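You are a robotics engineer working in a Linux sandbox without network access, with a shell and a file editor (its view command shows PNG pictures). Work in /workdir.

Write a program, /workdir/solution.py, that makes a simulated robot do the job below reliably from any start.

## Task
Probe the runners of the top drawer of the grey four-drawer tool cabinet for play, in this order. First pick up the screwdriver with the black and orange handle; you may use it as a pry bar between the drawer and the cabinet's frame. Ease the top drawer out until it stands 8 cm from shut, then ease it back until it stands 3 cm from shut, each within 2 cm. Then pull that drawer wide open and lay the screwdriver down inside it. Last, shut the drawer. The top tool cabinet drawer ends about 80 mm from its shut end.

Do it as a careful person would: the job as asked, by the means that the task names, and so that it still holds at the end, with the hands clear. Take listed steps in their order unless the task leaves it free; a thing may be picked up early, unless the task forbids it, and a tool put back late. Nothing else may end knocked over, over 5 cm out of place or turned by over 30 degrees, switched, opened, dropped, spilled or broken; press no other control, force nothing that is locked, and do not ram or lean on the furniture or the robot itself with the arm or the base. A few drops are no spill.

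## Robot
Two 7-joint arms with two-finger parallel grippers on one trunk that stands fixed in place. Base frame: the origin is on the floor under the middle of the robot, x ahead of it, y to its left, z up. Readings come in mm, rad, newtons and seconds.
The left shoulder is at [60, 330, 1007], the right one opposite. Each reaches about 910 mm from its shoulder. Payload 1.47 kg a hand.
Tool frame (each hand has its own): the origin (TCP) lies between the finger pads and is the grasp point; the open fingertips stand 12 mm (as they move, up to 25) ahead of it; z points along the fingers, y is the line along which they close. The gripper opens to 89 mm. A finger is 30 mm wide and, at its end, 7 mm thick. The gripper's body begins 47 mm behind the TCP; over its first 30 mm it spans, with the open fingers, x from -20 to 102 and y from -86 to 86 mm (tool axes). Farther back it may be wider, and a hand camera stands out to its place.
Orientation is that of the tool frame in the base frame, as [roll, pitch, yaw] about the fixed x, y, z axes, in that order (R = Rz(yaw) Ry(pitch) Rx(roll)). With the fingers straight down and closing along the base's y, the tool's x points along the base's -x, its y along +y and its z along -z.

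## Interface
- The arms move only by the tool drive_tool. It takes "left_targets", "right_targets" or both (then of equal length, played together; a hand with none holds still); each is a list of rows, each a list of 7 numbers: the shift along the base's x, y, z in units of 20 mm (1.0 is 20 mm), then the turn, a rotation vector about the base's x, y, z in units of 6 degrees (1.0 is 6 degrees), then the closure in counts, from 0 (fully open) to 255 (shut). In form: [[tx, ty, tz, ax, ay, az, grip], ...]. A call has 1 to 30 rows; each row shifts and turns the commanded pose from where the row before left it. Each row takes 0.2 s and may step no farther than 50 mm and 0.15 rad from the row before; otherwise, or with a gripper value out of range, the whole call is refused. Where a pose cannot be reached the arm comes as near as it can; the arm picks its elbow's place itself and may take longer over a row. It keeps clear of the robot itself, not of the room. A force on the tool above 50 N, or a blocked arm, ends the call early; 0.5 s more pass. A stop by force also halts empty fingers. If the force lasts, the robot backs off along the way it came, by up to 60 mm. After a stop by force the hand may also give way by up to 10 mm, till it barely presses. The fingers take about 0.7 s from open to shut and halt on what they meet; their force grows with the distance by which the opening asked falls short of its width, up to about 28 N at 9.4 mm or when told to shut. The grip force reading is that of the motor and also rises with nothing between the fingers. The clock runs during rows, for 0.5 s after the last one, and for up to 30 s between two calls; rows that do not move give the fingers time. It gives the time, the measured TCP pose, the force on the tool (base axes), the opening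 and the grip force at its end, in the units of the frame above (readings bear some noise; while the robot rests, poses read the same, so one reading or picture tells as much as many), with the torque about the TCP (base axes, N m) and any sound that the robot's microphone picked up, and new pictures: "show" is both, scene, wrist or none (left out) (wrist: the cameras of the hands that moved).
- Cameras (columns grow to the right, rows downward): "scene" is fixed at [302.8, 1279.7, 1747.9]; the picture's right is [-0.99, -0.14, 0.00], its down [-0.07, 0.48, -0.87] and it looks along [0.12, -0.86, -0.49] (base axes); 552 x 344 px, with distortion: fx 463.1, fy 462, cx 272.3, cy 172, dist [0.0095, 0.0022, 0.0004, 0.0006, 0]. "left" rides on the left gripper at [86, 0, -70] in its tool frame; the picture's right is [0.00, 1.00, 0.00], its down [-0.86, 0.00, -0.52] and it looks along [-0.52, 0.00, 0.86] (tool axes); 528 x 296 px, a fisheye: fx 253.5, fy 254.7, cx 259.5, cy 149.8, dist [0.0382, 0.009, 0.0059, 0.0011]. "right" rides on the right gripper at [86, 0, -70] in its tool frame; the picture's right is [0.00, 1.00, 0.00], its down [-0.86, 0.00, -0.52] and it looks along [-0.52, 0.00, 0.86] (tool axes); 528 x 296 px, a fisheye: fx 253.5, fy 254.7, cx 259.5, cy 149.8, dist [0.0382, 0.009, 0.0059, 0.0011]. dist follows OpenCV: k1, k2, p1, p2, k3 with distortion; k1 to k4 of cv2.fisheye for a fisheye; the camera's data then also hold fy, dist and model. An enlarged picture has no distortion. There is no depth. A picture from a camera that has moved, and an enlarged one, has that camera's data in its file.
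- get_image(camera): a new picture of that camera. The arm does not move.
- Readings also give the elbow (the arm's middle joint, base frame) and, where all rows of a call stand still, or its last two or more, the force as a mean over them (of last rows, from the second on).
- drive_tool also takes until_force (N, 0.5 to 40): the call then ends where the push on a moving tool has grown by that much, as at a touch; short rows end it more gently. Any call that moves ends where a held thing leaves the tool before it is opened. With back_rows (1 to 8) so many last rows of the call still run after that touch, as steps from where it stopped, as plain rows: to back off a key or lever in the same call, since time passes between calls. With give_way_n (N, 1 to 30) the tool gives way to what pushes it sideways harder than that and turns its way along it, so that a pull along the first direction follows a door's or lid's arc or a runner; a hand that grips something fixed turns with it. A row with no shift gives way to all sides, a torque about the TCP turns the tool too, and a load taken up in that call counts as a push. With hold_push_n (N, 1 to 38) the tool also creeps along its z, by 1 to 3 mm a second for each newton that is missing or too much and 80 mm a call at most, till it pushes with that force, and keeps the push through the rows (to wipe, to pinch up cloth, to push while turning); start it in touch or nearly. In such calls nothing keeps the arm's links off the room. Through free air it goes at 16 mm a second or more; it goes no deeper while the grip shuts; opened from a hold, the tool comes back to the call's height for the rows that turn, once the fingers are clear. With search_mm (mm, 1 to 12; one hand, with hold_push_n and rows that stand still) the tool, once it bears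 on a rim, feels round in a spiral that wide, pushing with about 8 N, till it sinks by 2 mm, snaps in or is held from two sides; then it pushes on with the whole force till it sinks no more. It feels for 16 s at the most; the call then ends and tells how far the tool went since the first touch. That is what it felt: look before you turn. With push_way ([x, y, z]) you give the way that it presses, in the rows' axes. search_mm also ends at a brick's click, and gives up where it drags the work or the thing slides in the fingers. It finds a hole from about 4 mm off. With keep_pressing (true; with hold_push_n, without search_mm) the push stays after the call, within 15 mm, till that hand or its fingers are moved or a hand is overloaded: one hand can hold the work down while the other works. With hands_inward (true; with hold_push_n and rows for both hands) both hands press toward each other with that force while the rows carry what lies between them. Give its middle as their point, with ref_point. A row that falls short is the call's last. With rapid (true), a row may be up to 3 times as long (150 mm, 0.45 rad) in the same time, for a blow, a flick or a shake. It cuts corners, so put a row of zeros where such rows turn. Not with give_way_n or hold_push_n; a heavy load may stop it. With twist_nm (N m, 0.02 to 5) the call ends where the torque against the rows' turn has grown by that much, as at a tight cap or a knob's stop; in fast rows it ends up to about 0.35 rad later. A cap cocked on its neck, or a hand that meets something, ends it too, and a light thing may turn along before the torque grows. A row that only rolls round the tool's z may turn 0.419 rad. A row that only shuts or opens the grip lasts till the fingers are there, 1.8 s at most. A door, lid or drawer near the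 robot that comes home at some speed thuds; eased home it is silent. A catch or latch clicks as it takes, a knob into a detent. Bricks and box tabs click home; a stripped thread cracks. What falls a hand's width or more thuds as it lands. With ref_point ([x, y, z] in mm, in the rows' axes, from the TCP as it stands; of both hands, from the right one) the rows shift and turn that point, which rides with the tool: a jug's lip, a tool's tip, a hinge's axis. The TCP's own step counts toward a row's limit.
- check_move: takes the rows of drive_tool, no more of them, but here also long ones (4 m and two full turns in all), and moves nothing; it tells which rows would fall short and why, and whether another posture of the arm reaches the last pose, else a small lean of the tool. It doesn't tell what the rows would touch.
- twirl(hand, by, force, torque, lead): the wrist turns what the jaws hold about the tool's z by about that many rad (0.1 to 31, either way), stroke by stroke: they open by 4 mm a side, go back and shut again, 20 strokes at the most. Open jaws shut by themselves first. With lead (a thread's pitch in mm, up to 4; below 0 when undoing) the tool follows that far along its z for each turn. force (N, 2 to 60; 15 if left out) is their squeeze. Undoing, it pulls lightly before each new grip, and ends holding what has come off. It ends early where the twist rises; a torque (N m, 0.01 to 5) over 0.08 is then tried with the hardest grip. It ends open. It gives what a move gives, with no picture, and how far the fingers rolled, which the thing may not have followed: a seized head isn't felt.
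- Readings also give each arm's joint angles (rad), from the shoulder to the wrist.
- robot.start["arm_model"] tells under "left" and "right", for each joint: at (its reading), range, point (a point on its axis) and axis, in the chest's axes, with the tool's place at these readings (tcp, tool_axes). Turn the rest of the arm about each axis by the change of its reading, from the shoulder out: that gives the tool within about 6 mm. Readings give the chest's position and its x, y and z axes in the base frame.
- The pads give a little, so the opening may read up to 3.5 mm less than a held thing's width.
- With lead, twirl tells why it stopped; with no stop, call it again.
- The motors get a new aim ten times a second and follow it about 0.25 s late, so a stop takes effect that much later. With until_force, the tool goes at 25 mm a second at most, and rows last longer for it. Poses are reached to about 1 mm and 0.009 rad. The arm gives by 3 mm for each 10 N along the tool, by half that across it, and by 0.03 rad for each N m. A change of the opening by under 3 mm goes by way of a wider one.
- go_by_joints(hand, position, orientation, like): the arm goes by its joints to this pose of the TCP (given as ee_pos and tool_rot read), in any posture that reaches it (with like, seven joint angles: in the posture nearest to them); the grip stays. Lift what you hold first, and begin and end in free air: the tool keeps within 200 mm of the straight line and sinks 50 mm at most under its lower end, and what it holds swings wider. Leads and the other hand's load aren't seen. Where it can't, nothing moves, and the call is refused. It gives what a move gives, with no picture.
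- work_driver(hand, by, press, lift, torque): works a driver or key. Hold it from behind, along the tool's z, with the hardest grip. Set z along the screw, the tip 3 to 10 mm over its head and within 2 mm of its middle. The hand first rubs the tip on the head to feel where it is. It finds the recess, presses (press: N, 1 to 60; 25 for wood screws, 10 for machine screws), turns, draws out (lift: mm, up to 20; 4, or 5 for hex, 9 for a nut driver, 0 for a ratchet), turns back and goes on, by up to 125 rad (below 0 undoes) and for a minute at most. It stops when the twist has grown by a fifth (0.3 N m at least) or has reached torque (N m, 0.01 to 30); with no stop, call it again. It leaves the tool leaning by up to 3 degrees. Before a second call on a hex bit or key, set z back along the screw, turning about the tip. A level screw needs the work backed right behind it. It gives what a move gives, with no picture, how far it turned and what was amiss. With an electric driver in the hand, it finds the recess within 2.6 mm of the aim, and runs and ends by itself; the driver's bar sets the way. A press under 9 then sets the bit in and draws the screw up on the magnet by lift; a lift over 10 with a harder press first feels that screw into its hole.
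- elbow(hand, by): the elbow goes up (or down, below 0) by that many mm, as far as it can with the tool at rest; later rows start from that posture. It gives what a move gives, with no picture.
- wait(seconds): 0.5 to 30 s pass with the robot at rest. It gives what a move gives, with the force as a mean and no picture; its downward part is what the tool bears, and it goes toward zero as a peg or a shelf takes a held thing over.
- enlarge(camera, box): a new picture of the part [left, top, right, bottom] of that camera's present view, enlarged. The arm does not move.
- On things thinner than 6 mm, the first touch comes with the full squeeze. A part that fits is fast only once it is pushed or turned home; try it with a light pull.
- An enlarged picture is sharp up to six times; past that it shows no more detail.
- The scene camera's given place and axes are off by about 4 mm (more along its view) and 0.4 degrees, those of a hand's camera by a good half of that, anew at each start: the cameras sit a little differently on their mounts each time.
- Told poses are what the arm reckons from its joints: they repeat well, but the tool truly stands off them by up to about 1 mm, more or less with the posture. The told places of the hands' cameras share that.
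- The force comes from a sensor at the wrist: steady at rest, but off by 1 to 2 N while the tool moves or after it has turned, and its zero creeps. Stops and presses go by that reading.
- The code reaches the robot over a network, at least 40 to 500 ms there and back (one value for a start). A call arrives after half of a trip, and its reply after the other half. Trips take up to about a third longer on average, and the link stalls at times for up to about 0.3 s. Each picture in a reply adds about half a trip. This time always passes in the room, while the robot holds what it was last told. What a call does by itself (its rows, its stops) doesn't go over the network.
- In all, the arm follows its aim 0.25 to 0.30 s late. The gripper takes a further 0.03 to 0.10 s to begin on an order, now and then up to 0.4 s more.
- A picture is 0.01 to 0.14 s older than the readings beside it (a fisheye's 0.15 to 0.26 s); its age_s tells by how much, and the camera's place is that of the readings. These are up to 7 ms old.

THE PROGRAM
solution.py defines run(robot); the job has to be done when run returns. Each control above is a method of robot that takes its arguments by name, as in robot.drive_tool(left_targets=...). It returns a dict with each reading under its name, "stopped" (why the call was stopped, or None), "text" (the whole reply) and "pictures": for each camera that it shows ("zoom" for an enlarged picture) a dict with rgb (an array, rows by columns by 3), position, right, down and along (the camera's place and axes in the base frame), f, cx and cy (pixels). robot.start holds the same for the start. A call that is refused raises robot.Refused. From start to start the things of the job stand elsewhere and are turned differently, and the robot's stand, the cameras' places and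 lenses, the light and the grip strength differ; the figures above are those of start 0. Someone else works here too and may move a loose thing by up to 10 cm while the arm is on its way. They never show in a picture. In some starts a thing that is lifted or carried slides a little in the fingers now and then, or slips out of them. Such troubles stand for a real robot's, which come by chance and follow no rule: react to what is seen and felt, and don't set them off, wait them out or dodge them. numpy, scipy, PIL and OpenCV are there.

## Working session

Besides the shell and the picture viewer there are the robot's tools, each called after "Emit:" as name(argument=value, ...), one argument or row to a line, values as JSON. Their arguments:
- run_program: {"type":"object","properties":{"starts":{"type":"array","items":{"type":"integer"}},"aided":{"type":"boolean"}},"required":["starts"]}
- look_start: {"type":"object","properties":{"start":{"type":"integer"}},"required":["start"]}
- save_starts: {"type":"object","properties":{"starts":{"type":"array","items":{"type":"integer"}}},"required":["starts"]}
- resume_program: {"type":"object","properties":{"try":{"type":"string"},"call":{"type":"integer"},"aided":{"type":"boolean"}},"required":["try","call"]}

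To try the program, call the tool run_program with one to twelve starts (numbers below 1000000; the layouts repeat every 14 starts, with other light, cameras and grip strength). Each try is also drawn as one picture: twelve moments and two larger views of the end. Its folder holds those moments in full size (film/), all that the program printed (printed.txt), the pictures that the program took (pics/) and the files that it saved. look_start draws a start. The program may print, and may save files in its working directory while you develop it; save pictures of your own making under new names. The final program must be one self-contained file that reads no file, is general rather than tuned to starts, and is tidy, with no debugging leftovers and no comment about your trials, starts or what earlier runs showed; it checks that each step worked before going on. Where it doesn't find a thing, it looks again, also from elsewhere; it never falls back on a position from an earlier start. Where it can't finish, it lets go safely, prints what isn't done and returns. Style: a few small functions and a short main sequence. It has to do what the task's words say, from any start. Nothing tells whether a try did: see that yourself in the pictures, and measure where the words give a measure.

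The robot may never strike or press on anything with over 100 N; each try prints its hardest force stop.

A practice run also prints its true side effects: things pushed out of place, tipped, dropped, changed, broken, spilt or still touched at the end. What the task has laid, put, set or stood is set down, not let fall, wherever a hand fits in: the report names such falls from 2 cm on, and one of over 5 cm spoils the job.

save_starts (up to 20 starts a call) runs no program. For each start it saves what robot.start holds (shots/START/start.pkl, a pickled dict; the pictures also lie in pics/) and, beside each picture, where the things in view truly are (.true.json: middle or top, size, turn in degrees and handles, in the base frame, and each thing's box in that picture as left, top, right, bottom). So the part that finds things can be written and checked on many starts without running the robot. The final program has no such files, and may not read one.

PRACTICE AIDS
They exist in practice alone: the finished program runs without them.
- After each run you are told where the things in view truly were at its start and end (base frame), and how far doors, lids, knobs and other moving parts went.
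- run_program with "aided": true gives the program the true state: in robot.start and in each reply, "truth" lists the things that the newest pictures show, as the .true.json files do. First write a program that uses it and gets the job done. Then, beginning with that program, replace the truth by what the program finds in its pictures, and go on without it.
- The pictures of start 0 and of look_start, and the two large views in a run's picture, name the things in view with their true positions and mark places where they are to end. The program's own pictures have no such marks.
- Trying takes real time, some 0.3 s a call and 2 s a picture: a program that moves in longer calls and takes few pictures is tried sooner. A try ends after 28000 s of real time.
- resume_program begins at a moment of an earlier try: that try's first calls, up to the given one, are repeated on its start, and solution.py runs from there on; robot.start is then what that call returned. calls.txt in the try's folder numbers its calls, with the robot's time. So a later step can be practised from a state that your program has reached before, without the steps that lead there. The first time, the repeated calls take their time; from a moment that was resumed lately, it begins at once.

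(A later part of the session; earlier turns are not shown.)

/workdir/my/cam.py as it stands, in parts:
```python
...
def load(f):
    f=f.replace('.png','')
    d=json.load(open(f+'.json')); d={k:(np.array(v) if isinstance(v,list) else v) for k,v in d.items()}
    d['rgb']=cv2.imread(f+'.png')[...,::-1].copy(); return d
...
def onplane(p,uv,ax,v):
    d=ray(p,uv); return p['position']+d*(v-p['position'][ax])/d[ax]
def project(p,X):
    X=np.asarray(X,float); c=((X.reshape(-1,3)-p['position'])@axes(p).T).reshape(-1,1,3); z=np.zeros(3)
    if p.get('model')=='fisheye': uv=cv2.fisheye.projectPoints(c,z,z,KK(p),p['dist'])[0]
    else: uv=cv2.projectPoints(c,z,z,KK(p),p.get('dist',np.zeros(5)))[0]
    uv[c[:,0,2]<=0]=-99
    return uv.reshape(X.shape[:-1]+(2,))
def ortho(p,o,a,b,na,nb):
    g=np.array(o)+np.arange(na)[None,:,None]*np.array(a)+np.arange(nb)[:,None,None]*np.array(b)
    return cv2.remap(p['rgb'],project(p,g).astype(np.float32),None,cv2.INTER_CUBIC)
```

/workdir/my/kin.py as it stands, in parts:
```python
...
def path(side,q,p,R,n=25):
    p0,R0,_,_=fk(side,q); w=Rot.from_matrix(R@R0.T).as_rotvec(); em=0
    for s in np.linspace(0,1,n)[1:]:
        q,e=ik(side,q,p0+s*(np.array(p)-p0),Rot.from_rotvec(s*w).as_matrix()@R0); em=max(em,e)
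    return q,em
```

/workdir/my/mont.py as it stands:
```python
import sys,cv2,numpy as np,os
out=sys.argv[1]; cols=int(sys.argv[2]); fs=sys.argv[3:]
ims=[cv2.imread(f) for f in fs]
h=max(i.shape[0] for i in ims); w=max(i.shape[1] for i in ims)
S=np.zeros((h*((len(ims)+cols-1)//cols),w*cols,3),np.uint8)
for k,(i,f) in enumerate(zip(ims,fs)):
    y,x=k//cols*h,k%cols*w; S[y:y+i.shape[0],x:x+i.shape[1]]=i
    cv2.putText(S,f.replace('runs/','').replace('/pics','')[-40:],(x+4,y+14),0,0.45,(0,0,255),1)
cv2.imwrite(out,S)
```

Emit:
run_program(
  starts=[0,1,2,3,4,5,6,7,8,9,11,12],
  aided=true,
)

```text
start 0: the program ran to its end; ended at 9 s after 6 calls; force stops 0; side effects: none; picture: runs/006_start0/film.png
truly, at the start (base frame, mm): cross screwdriver middle [773.0, -82.0, 985.0], turned -164.0 degrees; top tool cabinet drawer middle [628.0, 200.0, 840.0], slid to 0.0 (shut 0.0, open 375.0)
truly, at the end (base frame, mm): cross screwdriver middle [773.0, -82.0, 985.0], turned -164.0 degrees; top tool cabinet drawer middle [628.0, 200.0, 840.0], slid to 0.0 (shut 0.0, open 375.0)
truly, parts that move: top tool cabinet drawer slides from 0 (shut) to 375 (open) mm: 0 at the start, 0 to 0 on the way, 0 at the end
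right -> [ 450 -300 1220] at [ 442.4 -362.9 1217.5] F [ 0.2 -0.2  0.5] w 88.7 q [-2.56 -1.25  0.45  1.35  1.28  2.69  3.06] stop None 
left -> [ 300  150 1250] at [ 299.9  150.9 1249.9] F [-0.2 -0.1 -0.4] w 88.7 q [ 1.39 -0.47 -0.44  1.58 -0.21  1.98 -2.23] stop None 
left -> [ 300  100 1130] at [ 300.1  100.5 1130.7] F [ 0.1 -0.1 -0.2] w 88.7 q [ 1.35 -0.69 -0.25  2.21 -0.47  1.46 -1.97] stop None 
right -> [ 642.6  -62.9 1225.7] at [ 442.3 -362.2 1217.4] F [ 0.3 -0.8  0.1] w 88.7 q [-2.56 -1.24  0.45  1.35  1.28  2.69  3.06] stop None 
right -> [ 599.6   30.7 1234.8] at [ 442.3 -362.2 1217.4] F [ 0.3 -0.7  0.2] w 88.7 q [-2.56 -1.24  0.45  1.35  1.28  2.69  3.06] stop None 
right -> [ 790.8  -76.4 1070.7] at [ 442.3 -362.2 1217.4] F [ 0.3 -0.8  0.2] w 88.7 q [-2.56 -1.24  0.45  1.35  1.28  2.69  3.06] stop None

start 1: the program ran to its end; ended at 10 s after 6 calls; force stops 0; side effects: none; picture: runs/006_start1/film.png
truly, at the start (base frame, mm): cross screwdriver middle [753.0, -155.0, 985.0], turned -34.0 degrees; top tool cabinet drawer middle [628.0, 100.0, 840.0], slid to 0.0 (shut 0.0, open 375.0); flat carton blank middle [730.0, 108.0, 997.0], turned -91.0 degrees
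truly, at the end (base frame, mm): cross screwdriver middle [753.0, -155.0, 985.0], turned -34.0 degrees; top tool cabinet drawer middle [628.0, 100.0, 840.0], slid to 0.0 (shut 0.0, open 375.0); flat carton blank middle [730.0, 108.0, 997.0], turned -91.0 degrees
truly, parts that move: top tool cabinet drawer slides from 0 (shut) to 375 (open) mm: 0 at the start, 0 to 0 on the way, 0 at the end
right -> [ 450 -300 1220] at [ 433.1 -367.5 1203.9] F [ 0.   0.  -0.1] w 88.8 q [-2.58 -1.31  0.42  1.43  1.25  2.71  3.06] stop None 
left -> [ 300  150 1250] at [ 299.9  149.9 1250.2] F [-0.4  0.4  0.3] w 88.8 q [ 1.34 -0.46 -0.41  1.58 -0.2   1.98 -2.25] stop None 
left -> [ 300  100 1130] at [ 300.4  100.  1129.7] F [ 0.1 -0.5 -0.6] w 88.8 q [ 1.32 -0.68 -0.22  2.21 -0.46  1.46 -1.99] stop None 
right -> [ 642.6 -162.9 1225.7] at [ 433.4 -368.7 1202.8] F [-0.1  0.1 -0.1] w 88.8 q [-2.58 -1.31  0.43  1.43  1.25  2.71  3.06] stop None 
right -> [ 599.6  -69.3 1234.8] at [ 433.3 -368.6 1202.8] F [ 0.   0.  -0.2] w 88.8 q [-2.58 -1.31  0.43  1.43  1.25  2.71  3.06] stop None 
right -> [ 674.8 -102.9 1070.7] at [ 433.3 -368.6 1202.8] F [-0.1  0.1 -0.1] w 88.8 q [-2.58 -1.31  0.43  1.43  1.25  2.71  3.06] stop None

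start 2: the program ran to its end; ended at 9 s after 6 calls; force stops 0; side effects: none; picture: runs/006_start2/film.png
truly, at the start (base frame, mm): cross screwdriver middle [788.0, -91.0, 985.0], turned -4.0 degrees; top tool cabinet drawer middle [628.0, 150.0, 840.0], slid to 0.0 (shut 0.0, open 375.0)
truly, at the end (base frame, mm): cross screwdriver middle [788.0, -91.0, 985.0], turned -4.0 degrees; top tool cabinet drawer middle [628.0, 150.0, 840.0], slid to 0.0 (shut 0.0, open 375.0)
truly, parts that move: top tool cabinet drawer slides from 0 (shut) to 375 (open) mm: 0 at the start, 0 to 0 on the way, 0 at the end
right -> [ 450 -300 1220] at [ 439.1 -364.4 1201.4] F [-0.1 -0.4  0. ] w 88.7 q [-2.56 -1.31  0.44  1.42  1.26  2.69  3.06] stop None 
left -> [ 300  150 1250] at [ 300.2  149.8 1249.8] F [ 0.1 -0.1  0.3] w 88.7 q [ 1.04 -0.42 -0.25  1.58 -0.11  1.96 -2.37] stop None 
left -> [ 300  100 1130] at [ 299.6  100.8 1130.9] F [0.2 0.2 0.4] w 88.7 q [ 1.03 -0.67 -0.04  2.23 -0.32  1.39 -2.12] stop None 
right -> [ 642.6 -112.9 1225.7] at [ 438.6 -363.7 1201.7] F [ 0.2  0.2 -0.2] w 88.7 q [-2.56 -1.31  0.44  1.42  1.26  2.69  3.06] stop None 
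right -> [ 599.6  -19.3 1234.8] at [ 438.6 -363.7 1201.7] F [ 0.  -0.1  0. ] w 88.7 q [-2.56 -1.31  0.44  1.42  1.26  2.69  3.06] stop None 
right -> [ 694.4  -84.4 1070.7] at [ 438.6 -363.7 1201.7] F [0.1 0.2 0.1] w 88.7 q [-2.56 -1.31  0.44  1.42  1.26  2.69  3.06] stop None

start 3: the program ran to its end; ended at 14 s after 6 calls; force stops 0; side effects: none; picture: runs/006_start3/film.png
truly, at the start (base frame, mm): cross screwdriver middle [558.0, 54.0, 985.0], turned 81.0 degrees; top tool cabinet drawer middle [628.0, 200.0, 840.0], slid to 0.0 (shut 0.0, open 375.0)
truly, at the end (base frame, mm): cross screwdriver middle [558.0, 54.0, 985.0], turned 81.0 degrees; top tool cabinet drawer middle [628.0, 200.0, 840.0], slid to 0.0 (shut 0.0, open 375.0); flat carton blank middle [730.0, 204.0, 985.0], turned -90.0 degrees; flat carton blank middle [730.0, 208.0, 997.0], turned -91.0 degrees; flat carton blank middle [730.0, 200.0, 973.0], turned -89.0 degrees; flat carton blank middle [733.0, 206.0, 991.0], turned -88.0 degrees; flat carton blank middle [733.0, 202.0, 979.0], turned -92.0 degrees
truly, parts that move: top tool cabinet drawer slides from 0 (shut) to 375 (open) mm: 0 at the start, 0 to 0 on the way, 0 at the end
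right -> [ 450 -300 1220] at [ 450.  -299.8 1220.3] F [0.2 0.3 0.3] w 88.8 q [ 0.35 -0.17 -0.23  1.47 -0.04  1.83 -1.46] stop None 
left -> [ 300  150 1250] at [ 299.4  149.9 1250.6] F [ 0.  -0.2 -0.2] w 88.8 q [ 1.25 -0.45 -0.37  1.58 -0.17  1.97 -2.29] stop None 
left -> [ 300  100 1130] at [ 300.4  100.6 1129.4] F [0. 0. 0.] w 88.8 q [ 1.24 -0.68 -0.18  2.22 -0.42  1.43 -2.03] stop None 
right -> [ 642.6  -62.9 1225.7] at [ 643.4  -63.1 1226.1] F [ 0.   0.5 -0.2] w 88.8 q [ 0.51  0.24 -0.08  1.21 -0.04  1.16  0.1 ] stop None 
right -> [ 599.6   30.7 1234.8] at [ 606.6   12.7 1231.9] F [ 0.1  0.2 -0.1] w 88.8 q [ 0.5   0.71  0.04  0.33  0.11  1.74 -0.36] stop None 
right -> [ 543.1  -39.2 1070.7] at [ 543.   -40.  1071.5] F [-0.1 -0.1  0.5] w 88.8 q [ 0.27  0.05  0.12  1.81  0.53  1.04 -1.24] stop None

start 4: the program ran to its end; ended at 17 s after 6 calls; force stops 0; side effects: none; picture: runs/006_start4/film.png
truly, at the start (base frame, mm): cross screwdriver middle [628.0, -90.0, 985.0], turned 160.0 degrees; top tool cabinet drawer middle [678.0, 150.0, 840.0], slid to 0.0 (shut 0.0, open 375.0)
truly, at the end (base frame, mm): cross screwdriver middle [628.0, -90.0, 985.0], turned 160.0 degrees; top tool cabinet drawer middle [678.0, 150.0, 840.0], slid to 0.0 (shut 0.0, open 375.0); flat carton blank middle [780.0, 154.0, 985.0], turned -90.0 degrees; flat carton blank middle [780.0, 158.0, 997.0], turned -91.0 degrees; flat carton blank middle [780.0, 150.0, 973.0], turned -89.0 degrees; flat carton blank middle [783.0, 156.0, 991.0], turned -88.0 degrees; flat carton blank middle [783.0, 152.0, 979.0], turned -92.0 degrees
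truly, parts that move: top tool cabinet drawer slides from 0 (shut) to 375 (open) mm: 0 at the start, 0 to 0 on the way, 0 at the end
right -> [ 450 -300 1220] at [ 449.7 -300.1 1219.5] F [ 1.1 -0.1 -0.5] w 88.8 q [ 0.12 -0.17 -0.04  1.49 -0.01  1.82 -1.49] stop None 
left -> [ 300  150 1250] at [ 300.3  149.8 1250.9] F [0.2 0.2 0.1] w 88.8 q [ 1.23 -0.44 -0.35  1.58 -0.16  1.97 -2.3 ] stop None 
left -> [ 300  100 1130] at [ 299.7  100.1 1129.5] F [-0.4  0.1  0.5] w 88.8 q [ 1.22 -0.67 -0.16  2.22 -0.41  1.43 -2.04] stop None 
right -> [ 692.6 -112.9 1225.7] at [ 693.  -113.3 1227.9] F [ 1.1 -0.2 -0.9] w 88.8 q [ 0.31  0.37  0.02  1.02  0.01  1.22 -0.02] stop None 
right -> [ 649.6  -19.3 1234.8] at [ 666.6  -59.2 1230.4] F [ 1.2 -0.3 -0.9] w 88.8 q [ 0.33  0.68  0.14  0.43  0.03  1.62 -0.34] stop None 
right -> [ 645.6  -96.1 1070.7] at [ 646.3  -95.9 1069.3] F [ 1.  -0.5 -0.9] w 88.8 q [ 0.52  0.24 -0.03  1.61 -0.47  0.97  1.06] stop None

start 5: the program ran to its end; ended at 16 s after 6 calls; force stops 0; side effects: none; picture: runs/006_start5/film.png
truly, at the start (base frame, mm): cross screwdriver middle [753.0, -88.0, 985.0], turned -13.0 degrees; top tool cabinet drawer middle [628.0, 200.0, 840.0], slid to 0.0 (shut 0.0, open 375.0); flat carton blank middle [730.0, 208.0, 997.0], turned -91.0 degrees; flat carton blank middle [730.0, 204.0, 985.0], turned -90.0 degrees; flat carton blank middle [733.0, 206.0, 991.0], turned -88.0 degrees; flat carton blank middle [730.0, 200.0, 973.0], turned -89.0 degrees; flat carton blank middle [733.0, 202.0, 979.0], turned -92.0 degrees
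truly, at the end (base frame, mm): cross screwdriver middle [753.0, -88.0, 985.0], turned -13.0 degrees; top tool cabinet drawer middle [628.0, 200.0, 840.0], slid to 0.0 (shut 0.0, open 375.0); flat carton blank middle [730.0, 204.0, 985.0], turned -90.0 degrees; flat carton blank middle [730.0, 200.0, 973.0], turned -89.0 degrees; flat carton blank middle [730.0, 208.0, 997.0], turned -91.0 degrees; flat carton blank middle [733.0, 202.0, 979.0], turned -92.0 degrees; flat carton blank middle [733.0, 206.0, 991.0], turned -88.0 degrees
truly, parts that move: top tool cabinet drawer slides from 0 (shut) to 375 (open) mm: 0 at the start, 0 to 0 on the way, 0 at the end
right -> [ 450 -300 1220] at [ 449.7 -300.3 1221.3] F [-0.1  0.9  0.2] w 88.7 q [ 0.33 -0.17 -0.21  1.48 -0.04  1.83 -1.46] stop None 
left -> [ 300  150 1250] at [ 299.9  149.4 1250.1] F [ 0.  -0.1  0.2] w 88.7 q [ 1.29 -0.45 -0.39  1.58 -0.18  1.98 -2.27] stop None 
left -> [ 300  100 1130] at [ 299.8  101.1 1129.4] F [ 0.2  0.3 -0.3] w 88.7 q [ 1.27 -0.69 -0.2   2.23 -0.44  1.44 -2.01] stop None 
right -> [ 642.6  -62.9 1225.7] at [ 642.9  -63.4 1226.2] F [ 0.1  1.3 -0.1] w 88.7 q [ 0.49  0.23 -0.06  1.23 -0.03  1.14  0.09] stop None 
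right -> [ 599.6   30.7 1234.8] at [ 606.7   12.7 1232.2] F [ 0.2  0.9 -0.2] w 88.7 q [ 0.48  0.67  0.07  0.4   0.09  1.71 -0.36] stop None 
right -> [ 661.3  -66.5 1070.7] at [ 661.9  -65.2 1071.5] F [ 0.1  1.2 -0.1] w 88.7 q [ 0.79  0.32 -0.33  1.52 -0.31  0.92  0.86] stop None

start 6: the program ran to its end; ended at 15 s after 6 calls; force stops 0; side effects: none; picture: runs/006_start6/film.png
truly, at the start (base frame, mm): cross screwdriver middle [603.0, -171.0, 985.0], turned 71.0 degrees; top tool cabinet drawer middle [628.0, 100.0, 840.0], slid to 0.0 (shut 0.0, open 375.0)
truly, at the end (base frame, mm): cross screwdriver middle [603.0, -171.0, 985.0], turned 71.0 degrees; top tool cabinet drawer middle [628.0, 100.0, 840.0], slid to 0.0 (shut 0.0, open 375.0); flat carton blank middle [730.0, 100.0, 973.0], turned -89.0 degrees; flat carton blank middle [730.0, 104.0, 985.0], turned -90.0 degrees; flat carton blank middle [733.0, 102.0, 979.0], turned -92.0 degrees; flat carton blank middle [730.0, 108.0, 997.0], turned -91.0 degrees; flat carton blank middle [733.0, 106.0, 991.0], turned -88.0 degrees
truly, parts that move: top tool cabinet drawer slides from 0 (shut) to 375 (open) mm: 0 at the start, 0 to 0 on the way, 0 at the end
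right -> [ 450 -300 1220] at [ 450.9 -300.6 1219.2] F [ 3.9 -0.5  0.3] w 88.9 q [ 0.29 -0.17 -0.18  1.48 -0.03  1.83 -1.47] stop None 
left -> [ 300  150 1250] at [ 299.3  149.4 1250.3] F [0.1 0.1 0.2] w 88.9 q [ 1.06 -0.42 -0.26  1.58 -0.11  1.96 -2.36] stop None 
left -> [ 300  100 1130] at [ 301.   100.  1129.8] F [-1.4 -1.  -0.3] w 88.9 q [ 1.04 -0.66 -0.05  2.23 -0.33  1.39 -2.11] stop None 
right -> [ 642.6 -162.9 1225.7] at [ 641.6 -163.1 1226. ] F [ 4.4 -0.6  0. ] w 88.9 q [ 0.34  0.09 -0.08  1.41  0.06  1.11 -0.1 ] stop None 
right -> [ 599.6  -69.3 1234.8] at [ 599.8  -69.4 1234. ] F [ 4.  -0.4  0.1] w 88.9 q [ 0.33  0.41  0.04  0.81  0.2   1.65 -0.64] stop None 
right -> [ 571.7 -259.6 1070.7] at [ 571.6 -258.9 1071.3] F [ 4.1 -0.2 -0.1] w 88.9 q [ 0.05 -0.02 -0.12  1.87  0.56  1.19 -1.5 ] stop None

start 7: the program ran to its end; ended at 11 s after 6 calls; force stops 0; side effects: none; picture: runs/006_start7/film.png
truly, at the start (base frame, mm): cross screwdriver middle [586.0, -75.0, 985.0], turned 77.0 degrees; top tool cabinet drawer middle [628.0, 200.0, 840.0], slid to 0.0 (shut 0.0, open 375.0)
truly, at the end (base frame, mm): cross screwdriver middle [586.0, -75.0, 985.0], turned 77.0 degrees; top tool cabinet drawer middle [628.0, 200.0, 840.0], slid to 0.0 (shut 0.0, open 375.0)
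truly, parts that move: top tool cabinet drawer slides from 0 (shut) to 375 (open) mm: 0 at the start, 0 to 0 on the way, 0 at the end
right -> [ 450 -300 1220] at [ 443.3 -357.3 1200.3] F [ 0.7  0.6 -0.4] w 88.8 q [-2.54 -1.31  0.45  1.42  1.27  2.69  3.06] stop None 
left -> [ 300  150 1250] at [ 299.8  149.7 1250.2] F [0.4 0.1 0.1] w 88.8 q [ 1.36 -0.46 -0.42  1.58 -0.2   1.98 -2.25] stop None 
left -> [ 300  100 1130] at [ 299.3  100.7 1129.1] F [-0.3 -0.1 -0.2] w 88.8 q [ 1.33 -0.69 -0.23  2.22 -0.47  1.46 -1.98] stop None 
right -> [ 642.6  -62.9 1225.7] at [ 443.4 -356.4 1201. ] F [ 0.3  0.3 -0.2] w 88.8 q [-2.54 -1.3   0.45  1.42  1.27  2.69  3.06] stop None 
right -> [ 599.6   30.7 1234.8] at [ 443.3 -356.4 1201. ] F [ 0.3  0.2 -0.3] w 88.8 q [-2.54 -1.3   0.45  1.42  1.27  2.69  3.06] stop None 
right -> [ 564.5 -166.7 1070.7] at [ 444.2 -355.2 1200.1] F [0.2 0.4 0. ] w 88.8 q [-2.56 -1.32  0.43  1.41  1.29  2.71  3.06] stop None

start 8: the program ran to its end; ended at 9 s after 6 calls; force stops 0; side effects: none; picture: runs/006_start8/film.png
truly, at the start (base frame, mm): cross screwdriver middle [745.0, -170.0, 985.0], turned 6.0 degrees; top tool cabinet drawer middle [628.0, 150.0, 840.0], slid to 0.0 (shut 0.0, open 375.0)
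truly, at the end (base frame, mm): cross screwdriver middle [745.0, -170.0, 985.0], turned 6.0 degrees; top tool cabinet drawer middle [628.0, 150.0, 840.0], slid to 0.0 (shut 0.0, open 375.0)
truly, parts that move: top tool cabinet drawer slides from 0 (shut) to 375 (open) mm: 0 at the start, 0 to 0 on the way, 0 at the end
right -> [ 450 -300 1220] at [ 438.2 -365.2 1201.7] F [-0.6  0.6 -1. ] w 88.8 q [-2.57 -1.31  0.44  1.42  1.26  2.7   3.06] stop None 
left -> [ 300  150 1250] at [ 300.1  150.4 1250.1] F [0.3 0.3 0.3] w 88.8 q [ 0.95 -0.41 -0.19  1.58 -0.08  1.96 -2.4 ] stop None 
left -> [ 300  100 1130] at [ 300.5   99.9 1130.5] F [-0.1  0.2  0.6] w 88.8 q [ 0.94 -0.66  0.01  2.23 -0.28  1.37 -2.16] stop None 
right -> [ 642.6 -112.9 1225.7] at [ 437.9 -364.6 1202.3] F [-0.5  0.8 -1.1] w 88.8 q [-2.57 -1.31  0.44  1.42  1.26  2.7   3.06] stop None 
right -> [ 599.6  -19.3 1234.8] at [ 437.9 -364.6 1202.3] F [-0.6  0.4 -1.4] w 88.8 q [-2.57 -1.31  0.44  1.42  1.26  2.7   3.06] stop None 
right -> [ 651.5 -179.9 1070.7] at [ 437.9 -364.6 1202.3] F [-0.6  0.6 -1.1] w 88.8 q [-2.57 -1.31  0.44  1.42  1.26  2.7   3.06] stop None

start 9: the program ran to its end; ended at 11 s after 6 calls; force stops 0; side effects: none; picture: runs/006_start9/film.png
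truly, at the start (base frame, mm): cross screwdriver middle [688.0, -205.0, 985.0], turned 172.0 degrees; top tool cabinet drawer middle [628.0, 100.0, 840.0], slid to 0.0 (shut 0.0, open 375.0); flat carton blank middle [730.0, 108.0, 997.0], turned -91.0 degrees; flat carton blank middle [733.0, 106.0, 991.0], turned -88.0 degrees; flat carton blank middle [730.0, 104.0, 985.0], turned -90.0 degrees; flat carton blank middle [733.0, 102.0, 979.0], turned -92.0 degrees; flat carton blank middle [730.0, 100.0, 973.0], turned -89.0 degrees
truly, at the end (base frame, mm): cross screwdriver middle [688.0, -205.0, 985.0], turned 172.0 degrees; top tool cabinet drawer middle [628.0, 100.0, 840.0], slid to 0.0 (shut 0.0, open 375.0)
truly, parts that move: top tool cabinet drawer slides from 0 (shut) to 375 (open) mm: 0 at the start, 0 to 0 on the way, 0 at the end
right -> [ 450 -300 1220] at [ 457.3 -396.6 1201.4] F [-4.  -0.2  0.8] w 88.8 q [ 0.46  1.3  -2.7   1.36  1.38  2.71  3.06] stop None 
left -> [ 300  150 1250] at [ 299.1  149.7 1250.3] F [ 0.  -0.1  0.1] w 88.8 q [ 1.15 -0.43 -0.3   1.58 -0.14  1.97 -2.33] stop None 
left -> [ 300  100 1130] at [ 300.1  100.  1129.5] F [-0.1 -0.4 -0.4] w 88.8 q [ 1.11 -0.66 -0.1   2.23 -0.36  1.41 -2.08] stop None 
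right -> [ 642.6 -162.9 1225.7] at [ 457.  -397.1 1201.3] F [-3.9  0.1  0.8] w 88.8 q [ 0.46  1.3  -2.7   1.36  1.38  2.71  3.06] stop None 
right -> [ 599.6  -69.3 1234.8] at [ 457.  -397.1 1201.3] F [-3.9  0.   1. ] w 88.8 q [ 0.46  1.3  -2.7   1.36  1.38  2.71  3.06] stop None 
right -> [ 706.7 -207.8 1070.7] at [ 457.  -397.1 1201.3] F [-3.9 -0.1  0.7] w 88.8 q [ 0.46  1.3  -2.7   1.36  1.38  2.71  3.06] stop None

start 11: the program ran to its end; ended at 9 s after 6 calls; force stops 0; side effects: none; picture: runs/006_start11/film.png
truly, at the start (base frame, mm): cross screwdriver middle [654.0, -172.0, 985.0], turned -15.0 degrees; top tool cabinet drawer middle [678.0, 100.0, 840.0], slid to 0.0 (shut 0.0, open 375.0)
truly, at the end (base frame, mm): cross screwdriver middle [654.0, -172.0, 985.0], turned -15.0 degrees; top tool cabinet drawer middle [678.0, 100.0, 840.0], slid to 0.0 (shut 0.0, open 375.0)
truly, parts that move: top tool cabinet drawer slides from 0 (shut) to 375 (open) mm: 0 at the start, 0 to 0 on the way, 0 at the end
right -> [ 450 -300 1220] at [ 457.1 -399.7 1209.9] F [-0.6  0.1 -0.4] w 88.8 q [ 0.46  1.26 -2.68  1.33  1.36  2.69  3.05] stop None 
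left -> [ 300  150 1250] at [ 300.3  150.3 1249.7] F [ 0.4 -0.1  0.2] w 88.8 q [ 1.26 -0.45 -0.37  1.58 -0.17  1.97 -2.29] stop None 
left -> [ 300  100 1130] at [ 299.2   99.7 1130.7] F [-1.1 -0.4  0.2] w 88.8 q [ 1.24 -0.68 -0.17  2.22 -0.42  1.43 -2.02] stop None 
right -> [ 692.6 -162.9 1225.7] at [ 457.4 -400.9 1209.7] F [ 0.   0.  -0.2] w 88.8 q [ 0.46  1.26 -2.67  1.32  1.37  2.69  3.06] stop None 
right -> [ 649.6  -69.3 1234.8] at [ 457.4 -400.9 1209.7] F [ 0.  -0.1 -0.2] w 88.8 q [ 0.46  1.26 -2.67  1.32  1.37  2.69  3.06] stop None 
right -> [ 562.6 -147.3 1070.7] at [ 457.4 -400.9 1209.7] F [ 0.1 -0.1 -0.1] w 88.8 q [ 0.46  1.26 -2.67  1.32  1.37  2.69  3.06] stop None

start 12: the program ran to its end; ended at 10 s after 6 calls; force stops 0; side effects: none; picture: runs/006_start12/film.png
truly, at the start (base frame, mm): cross screwdriver middle [695.0, -242.0, 985.0], turned -113.0 degrees; top tool cabinet drawer middle [678.0, 100.0, 840.0], slid to 0.0 (shut 0.0, open 375.0)
truly, at the end (base frame, mm): cross screwdriver middle [695.0, -242.0, 985.0], turned -113.0 degrees; top tool cabinet drawer middle [678.0, 100.0, 840.0], slid to 0.0 (shut 0.0, open 375.0)
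truly, parts that move: top tool cabinet drawer slides from 0 (shut) to 375 (open) mm: 0 at the start, 0 to 0 on the way, 0 at the end
right -> [ 450 -300 1220] at [ 455.6 -400.4 1208.7] F [0.1 0.  0.3] w 88.9 q [ 0.46  1.27 -2.68  1.33  1.36  2.69  3.06] stop None 
left -> [ 300  150 1250] at [ 300.1  150.4 1250.3] F [-0.3  0.1  0.4] w 88.9 q [ 0.92 -0.41 -0.17  1.59 -0.07  1.96 -2.41] stop None 
left -> [ 300  100 1130] at [ 299.8   99.6 1130.7] F [-0.9  0.7 -0.1] w 88.9 q [ 0.91 -0.67  0.03  2.23 -0.26  1.37 -2.17] stop None 
right -> [ 692.6 -162.9 1225.7] at [ 455.6 -400.4 1208.7] F [ 0.6  0.1 -0.2] w 88.9 q [ 0.46  1.26 -2.68  1.33  1.36  2.69  3.06] stop None 
right -> [ 649.6  -69.3 1234.8] at [ 455.6 -400.4 1208.7] F [ 0.6 -0.1  0. ] w 88.9 q [ 0.46  1.26 -2.68  1.33  1.36  2.69  3.06] stop None 
right -> [ 702.3 -224.7 1070.7] at [ 455.6 -400.4 1208.7] F [0.7 0.2 0.2] w 88.9 q [ 0.46  1.26 -2.68  1.33  1.36  2.69  3.06] stop None
```

```bash
cd /workdir/runs; python3 /workdir/my/mont.py /workdir/my/m.png 3 006_start3/pics/00[2-6]*.png 006_start5/pics/00[2-6]*.png 006_start6/pics/00[2-6]*.png
```

```text
(no output)
```

View /workdir/my/m.png

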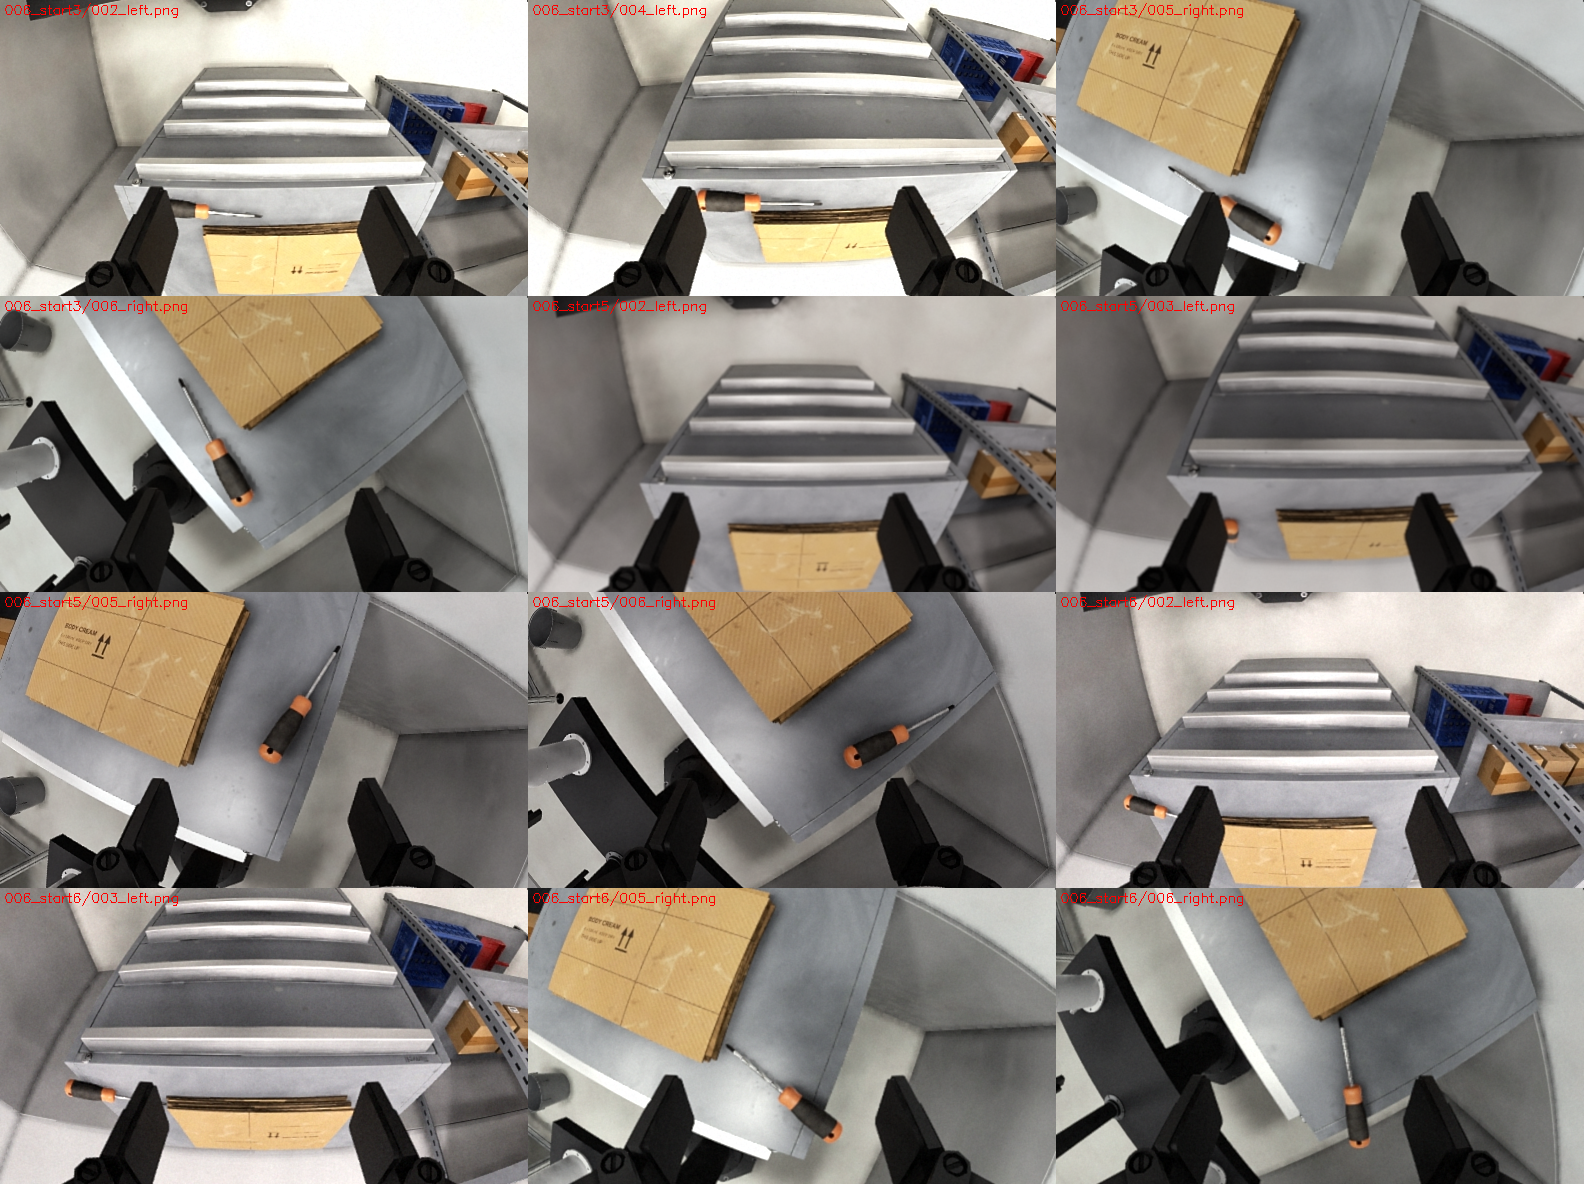

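```bash
cd /workdir && python3 - <<'E'
import sys,glob; sys.path.insert(0,'/workdir/my')
from cam import *
from scipy.signal import find_peaks
np.set_printoptions(precision=1,suppress=True,linewidth=200)
ims=[]
for i in (0,1,3,4,5,6,11):
    T=json.load(open(f'runs/006_start{i}/truth.json')); hx,hy,_=[t for t in T if 'drawer' in t['name']][0]['handles'][0]
    for f in sorted(glob.glob(f'runs/006_start{i}/pics/*left.png'))[1:]:
        p=load(f)
        im=ortho(p,[hx-2,hy-400,1050],[0,1,0],[0,0,-1],800,1050); g=np.log(im.mean(2)+10)[:,300:500].mean(1); d=np.convolve(np.gradient(g),np.ones(7),'same')
        pk=find_peaks(-d,height=0.05,distance=25)[0]; print(i,'lip',1050-pk,(d[pk]*100).round())
        im2=ortho(p,[hx+32,hy-400,1050],[0,1,0],[0,0,-1],800,1050); g=np.log(im2.mean(2)+10)[:,300:500].mean(1); d=np.convolve(np.gradient(g),np.ones(7),'same')
        pk=find_peaks(d,height=0.05,distance=25)[0]; print(i,'   root',1050-pk,(d[pk]*100).round())
for i in (3,4,5,6):
    T=json.load(open(f'runs/006_start{i}/truth.json')); s=T[0]; a=np.radians(s['yaw']); u=np.array([np.cos(a),np.sin(a),0]); v=np.array([u[1],-u[0],0])
    row=[]
    for f in sorted(glob.glob(f'runs/006_start{i}/pics/*right.png'))[1:]:
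        im=ortho(load(f),np.array(s['centre'])-125*u-45*v,u/2,v/2,500,180)
        for x in range(-100,101,50): cv2.line(im,(250+2*x,0),(250+2*x,30),(0,255,0),1)
        cv2.line(im,(0,90),(30,90),(0,255,0),1)
        row.append(im)
    ims.append(np.hstack(row))
cv2.imwrite('my/m.png',np.vstack(ims)[...,::-1])
E
```

```text
0 lip [1007  919  739  574  520  403  373] [-46. -52. -44. -22.  -7. -10. -12.]
0    root [1044  974  942  900  858  760  698  571  398] [ 9. 11. 26. 13.  7. 19. 10. 18. 25.]
0 lip [1042  988  920  811  744  657  571  401  279] [-39. -37. -66.  -9. -63.  -8. -42. -27. -94.]
0    root [1044 1015  974  939  883  760  725  683  587  534  420  352] [ 7. 86.  6. 29.  7. 28. 15.  5. 31.  7. 34.  5.]
1 lip [1009  919  736  574  377] [-33. -34. -19. -17. -11.]
1    root [1047  950  773  748  597  572  408] [ 8. 19. 14. 11.  8. 12. 16.]
1 lip [1045  993  925  833  750  578  410  294] [ -29.  -34.  -54.   -5.  -41.  -30.  -14. -176.]
1    root [1021  944  766  735  595  433  207] [87. 23. 25.  7. 21. 25.  8.]
3 lip [1002  911  731  562  506  355  156] [-48. -68. -35. -35.  -8. -13.  -9.]
3    root [1047  943  850  756  561  387] [15. 33. 11. 21. 18. 42.]
3 lip [1048  984  915  807  738  668  564  394  269] [ -89.  -44.  -77.  -10.  -73.   -6.  -55.  -33. -111.]
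3    root [1012  981  941  878  770  677  582  479  417] [80. 29. 36.  8. 38.  6. 34.  6. 34.]
4 lip [1002  920  839  765  740  586  414  385] [-59. -65.  -5. -39. -60. -50. -25. -21.]
4    root [1046  975  949  909  866  768  716  668  585  519  417  383  333  263   16] [100.  10.  38.  15.   8.  27.  11.  13.  24.  12.  23.   5.   8.   7.  22.]
4 lip [1047  988  923  822  749  654  579  531  409  182  112] [-151.  -54.  -90.   -9.  -86.  -20.  -82.   -7.  -46.   -6. -156.]
4    root [1012  977  948  891  763  736  697  609  582  552  508  432  399  371  346  319   58   25] [115.   6.  51.   9.  35.  28.  11.  44.  11.  17.  13.  57.   6.   8.   5.  11.  25.   6.]
5 lip [1009  921  741  578  409  384] [-43. -41. -26. -21.  -6. -12.]
5    root [1045  952  905  760  583  551  414  378   12] [ 8. 34.  6. 17. 17.  5. 16.  5.  6.]
5 lip [1045  992  925  829  750  686  579  542  411  283] [-16. -48. -68. -10. -60.  -5. -38.  -6. -17. -87.]
5    root [1048 1019  944  886  779  735  600  438] [ 6. 79. 29.  5. 39.  9. 29. 34.]
6 lip [1004  914  846  750  560  355] [-50. -57.  -7. -39. -34. -15.]
6    root [1043  939  853  766  738  665  558  387] [10. 27.  7. 27. 15.  5. 19. 26.]
6 lip [1045  986  918  740  671  563  536  412  387  283] [ -31.  -48.  -70.  -66.   -9.  -51.   -5.  -21.  -28. -171.]
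6    root [1014  972  937  880  757  722  582  411  374  195] [115.   9.  31.   6.  30.   7.  30.  38.   5.   8.]
11 lip [999 916 818 758 583 553 385] [-54. -64.  -9. -40. -25. -30. -20.]
11    root [1042  945  906  862  772  738  712  597  570  526  405    4] [77. 29.  8.  8. 32. 11.  8. 25. 18.  6. 31.  6.]
11 lip [1046  987  922  822  747  573  399  124] [-127.  -60.  -90.   -9.  -68.  -48.  -27. -165.]
11    root [1012  976  951  888  762  737  590  550  424   39] [102.   6.  38.   7.  33.  20.  29.   9.  31.  19.]
```

View /workdir/my/m.png

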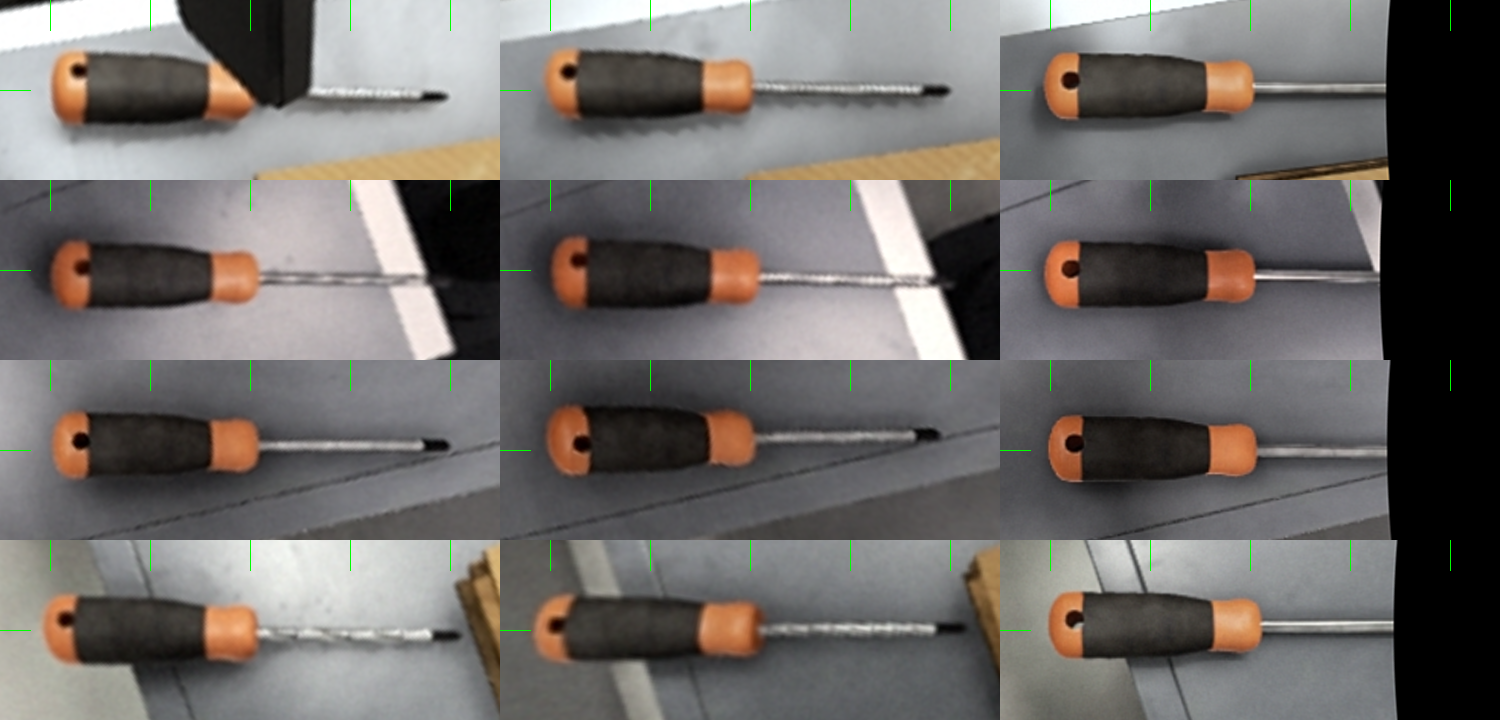

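Emit:
save_starts(
  starts=[14,15,16,17,18,19,20,21,22,23,24,25,26,27,28,29,30,31,32,33],
)

```text
shots/14: start.pkl, pics/000_scene.true.json, pics/000_right.true.json, pics/000_left.true.json
shots/15: start.pkl, pics/000_scene.true.json, pics/000_right.true.json, pics/000_left.true.json
shots/16: start.pkl, pics/000_scene.true.json, pics/000_right.true.json, pics/000_left.true.json
shots/17: start.pkl, pics/000_scene.true.json, pics/000_right.true.json, pics/000_left.true.json
shots/18: start.pkl, pics/000_scene.true.json, pics/000_right.true.json, pics/000_left.true.json
shots/19: start.pkl, pics/000_scene.true.json, pics/000_right.true.json, pics/000_left.true.json
shots/20: start.pkl, pics/000_scene.true.json, pics/000_right.true.json, pics/000_left.true.json
shots/21: start.pkl, pics/000_scene.true.json, pics/000_right.true.json, pics/000_left.true.json
shots/22: start.pkl, pics/000_scene.true.json, pics/000_right.true.json, pics/000_left.true.json
shots/23: start.pkl, pics/000_scene.true.json, pics/000_right.true.json, pics/000_left.true.json
shots/24: start.pkl, pics/000_scene.true.json, pics/000_right.true.json, pics/000_left.true.json
shots/25: start.pkl, pics/000_scene.true.json, pics/000_right.true.json, pics/000_left.true.json
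shots/26: start.pkl, pics/000_scene.true.json, pics/000_right.true.json, pics/000_left.true.json
shots/27: start.pkl, pics/000_scene.true.json, pics/000_right.true.json, pics/000_left.true.json
shots/28: start.pkl, pics/000_scene.true.json, pics/000_right.true.json, pics/000_left.true.json
shots/29: start.pkl, pics/000_scene.true.json, pics/000_right.true.json, pics/000_left.true.json
shots/30: start.pkl, pics/000_scene.true.json, pics/000_right.true.json, pics/000_left.true.json
shots/31: start.pkl, pics/000_scene.true.json, pics/000_right.true.json, pics/000_left.true.json
shots/32: start.pkl, pics/000_scene.true.json, pics/000_right.true.json, pics/000_left.true.json
shots/33: start.pkl, pics/000_scene.true.json, pics/000_right.true.json, pics/000_left.true.json
```

Emit:
save_starts(
  starts=[34,45,46,47,48,59,60,61,62,73,74,75,76,87,88,89,90,101,102,104],
)

```text
shots/34: start.pkl, pics/000_scene.true.json, pics/000_right.true.json, pics/000_left.true.json
shots/45: start.pkl, pics/000_scene.true.json, pics/000_right.true.json, pics/000_left.true.json
shots/46: start.pkl, pics/000_scene.true.json, pics/000_right.true.json, pics/000_left.true.json
shots/47: start.pkl, pics/000_scene.true.json, pics/000_right.true.json, pics/000_left.true.json
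shots/48: start.pkl, pics/000_scene.true.json, pics/000_right.true.json, pics/000_left.true.json
shots/59: start.pkl, pics/000_scene.true.json, pics/000_right.true.json, pics/000_left.true.json
shots/60: start.pkl, pics/000_scene.true.json, pics/000_right.true.json, pics/000_left.true.json
shots/61: start.pkl, pics/000_scene.true.json, pics/000_right.true.json, pics/000_left.true.json
shots/62: start.pkl, pics/000_scene.true.json, pics/000_right.true.json, pics/000_left.true.json
shots/73: start.pkl, pics/000_scene.true.json, pics/000_right.true.json, pics/000_left.true.json
shots/74: start.pkl, pics/000_scene.true.json, pics/000_right.true.json, pics/000_left.true.json
shots/75: start.pkl, pics/000_scene.true.json, pics/000_right.true.json, pics/000_left.true.json
shots/76: start.pkl, pics/000_scene.true.json, pics/000_right.true.json, pics/000_left.true.json
shots/87: start.pkl, pics/000_scene.true.json, pics/000_right.true.json, pics/000_left.true.json
shots/88: start.pkl, pics/000_scene.true.json, pics/000_right.true.json, pics/000_left.true.json
shots/89: start.pkl, pics/000_scene.true.json, pics/000_right.true.json, pics/000_left.true.json
shots/90: start.pkl, pics/000_scene.true.json, pics/000_right.true.json, pics/000_left.true.json
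shots/101: start.pkl, pics/000_scene.true.json, pics/000_right.true.json, pics/000_left.true.json
shots/102: start.pkl, pics/000_scene.true.json, pics/000_right.true.json, pics/000_left.true.json
shots/104: start.pkl, pics/000_scene.true.json, pics/000_right.true.json, pics/000_left.true.json
```

```bash
cd /workdir && python3 - <<'E'
import sys,glob,pickle,os; sys.path.insert(0,'/workdir/my')
from cam import *
np.set_printoptions(precision=2,suppress=True,linewidth=200)
rows=[]
for i in sorted(map(int,os.listdir('shots'))):
    d=pickle.load(open(f'shots/{i}/start.pkl','rb')); T=json.load(open(f'shots/{i}/pics/000_scene.true.json'))['things']
    s=T[0]; hx,hy,_=[t for t in T if 'drawer' in t['name']][0]['handles'][0]
    a=np.radians(s['yaw']); u=np.array([np.cos(a),np.sin(a),0]); c=np.array(s['centre'])
    if i in (0,14,28,3,17,31,45): print(i,s['centre'],s['yaw'],hx,hy,d['left_ee_pos'],d['right_ee_pos'],d['pictures']['left']['f'],d['pictures']['left']['model'],d['pictures']['left']['position']-d['left_ee_pos'],d['pictures']['left']['along'])
    for cam,p in d['pictures'].items():
        im=p['rgb'].astype(np.float32)+8
        cast=np.median((im/im.mean(2,keepdims=True)).reshape(-1,3),0); im=im/cast
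        def at(X):
            uv=project(p,X).round().astype(int)
            if not(2<uv[0]<im.shape[1]-2 and 2<uv[1]<im.shape[0]-2): return None
            return im[uv[1]-1:uv[1]+2,uv[0]-1:uv[0]+2].reshape(-1,3).mean(0)
        o=at(c-8*u); k=at(np.array([hx+200,hy-60,1000])); g=at(c-50*u)
        f=lambda v: [(v[0]-v[1])/(v[0]+v[1]),(v[1]-v[2])/(v[0]-v[2]+1e-3),(v[0]-v[2])/v[0],v[0]]
        if o is not None and k is not None and f(o)[2]>.3 and f(k)[2]>.2: rows.append(f(o)+f(k)+[g[0]/o[0]])
rows=np.array(rows); print(len(rows)); 
for q in (0,5,50,95,100): print(np.percentile(rows,q,axis=0))
p=pickle.load(open('shots/9/start.pkl','rb'))['pictures']['right']; print('wall',onplane(p,(213,128),2,0))
E
```

```text
0 [773.0, -82.0, 985.0] -164.0 478.0 200.0 [288.4, 265.3, 1268.9] [425.0, -495.2, 1212.0] 253.5 fisheye [-86.3  -0.6  69.7] [ 0.52  0.   -0.86]
3 [558.0, 54.0, 985.0] 81.0 478.0 200.0 [342.9, 310.7, 1216.4] [319.9, -26.8, 1224.3] 253.5 fisheye [-86.2  -0.4  69.9] [ 0.52  0.   -0.86]
14 [773.0, -82.0, 985.0] -164.0 478.0 200.0 [276.6, 277.3, 1188.4] [424.9, -495.0, 1156.4] 253.5 fisheye [-85.4  -0.7  70.1] [ 0.52  0.   -0.86]
17 [558.0, 54.0, 985.0] 81.0 478.0 200.0 [280.6, 272.5, 1207.1] [319.4, -30.3, 1240.8] 253.5 fisheye [-86.4   0.1  69.8] [ 0.52  0.   -0.86]
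28 [773.0, -82.0, 985.0] -164.0 478.0 200.0 [305.0, 245.7, 1176.8] [425.2, -494.5, 1157.5] 253.5 fisheye [-85.8  -0.9  69.8] [ 0.52 -0.   -0.86]
31 [558.0, 54.0, 985.0] 81.0 478.0 200.0 [354.4, 297.7, 1190.0] [320.6, -12.8, 1253.0] 253.5 fisheye [-85.9   0.1  70.2] [ 0.52 -0.   -0.86]
45 [558.0, 54.0, 985.0] 81.0 478.0 200.0 [354.4, 424.2, 1201.9] [435.8, -469.1, 1156.5] 253.5 fisheye [-85.6   0.7  69.6] [ 0.52  0.   -0.85]
110
[  0.1    0.25   0.3  103.6    0.01   0.52   0.23  69.23   0.11]
[  0.13   0.31   0.41 121.87   0.05   0.55   0.27 163.28   0.16]
[  0.18   0.4    0.52 194.67   0.07   0.62   0.35 201.96   0.31]
[  0.27   0.49   0.64 249.2    0.11   0.66   0.45 242.86   0.53]
[  0.31   0.6    0.71 257.42   0.12   0.94   0.47 262.67   1.07]
wall [ 993.9 -889.6    0. ]
```

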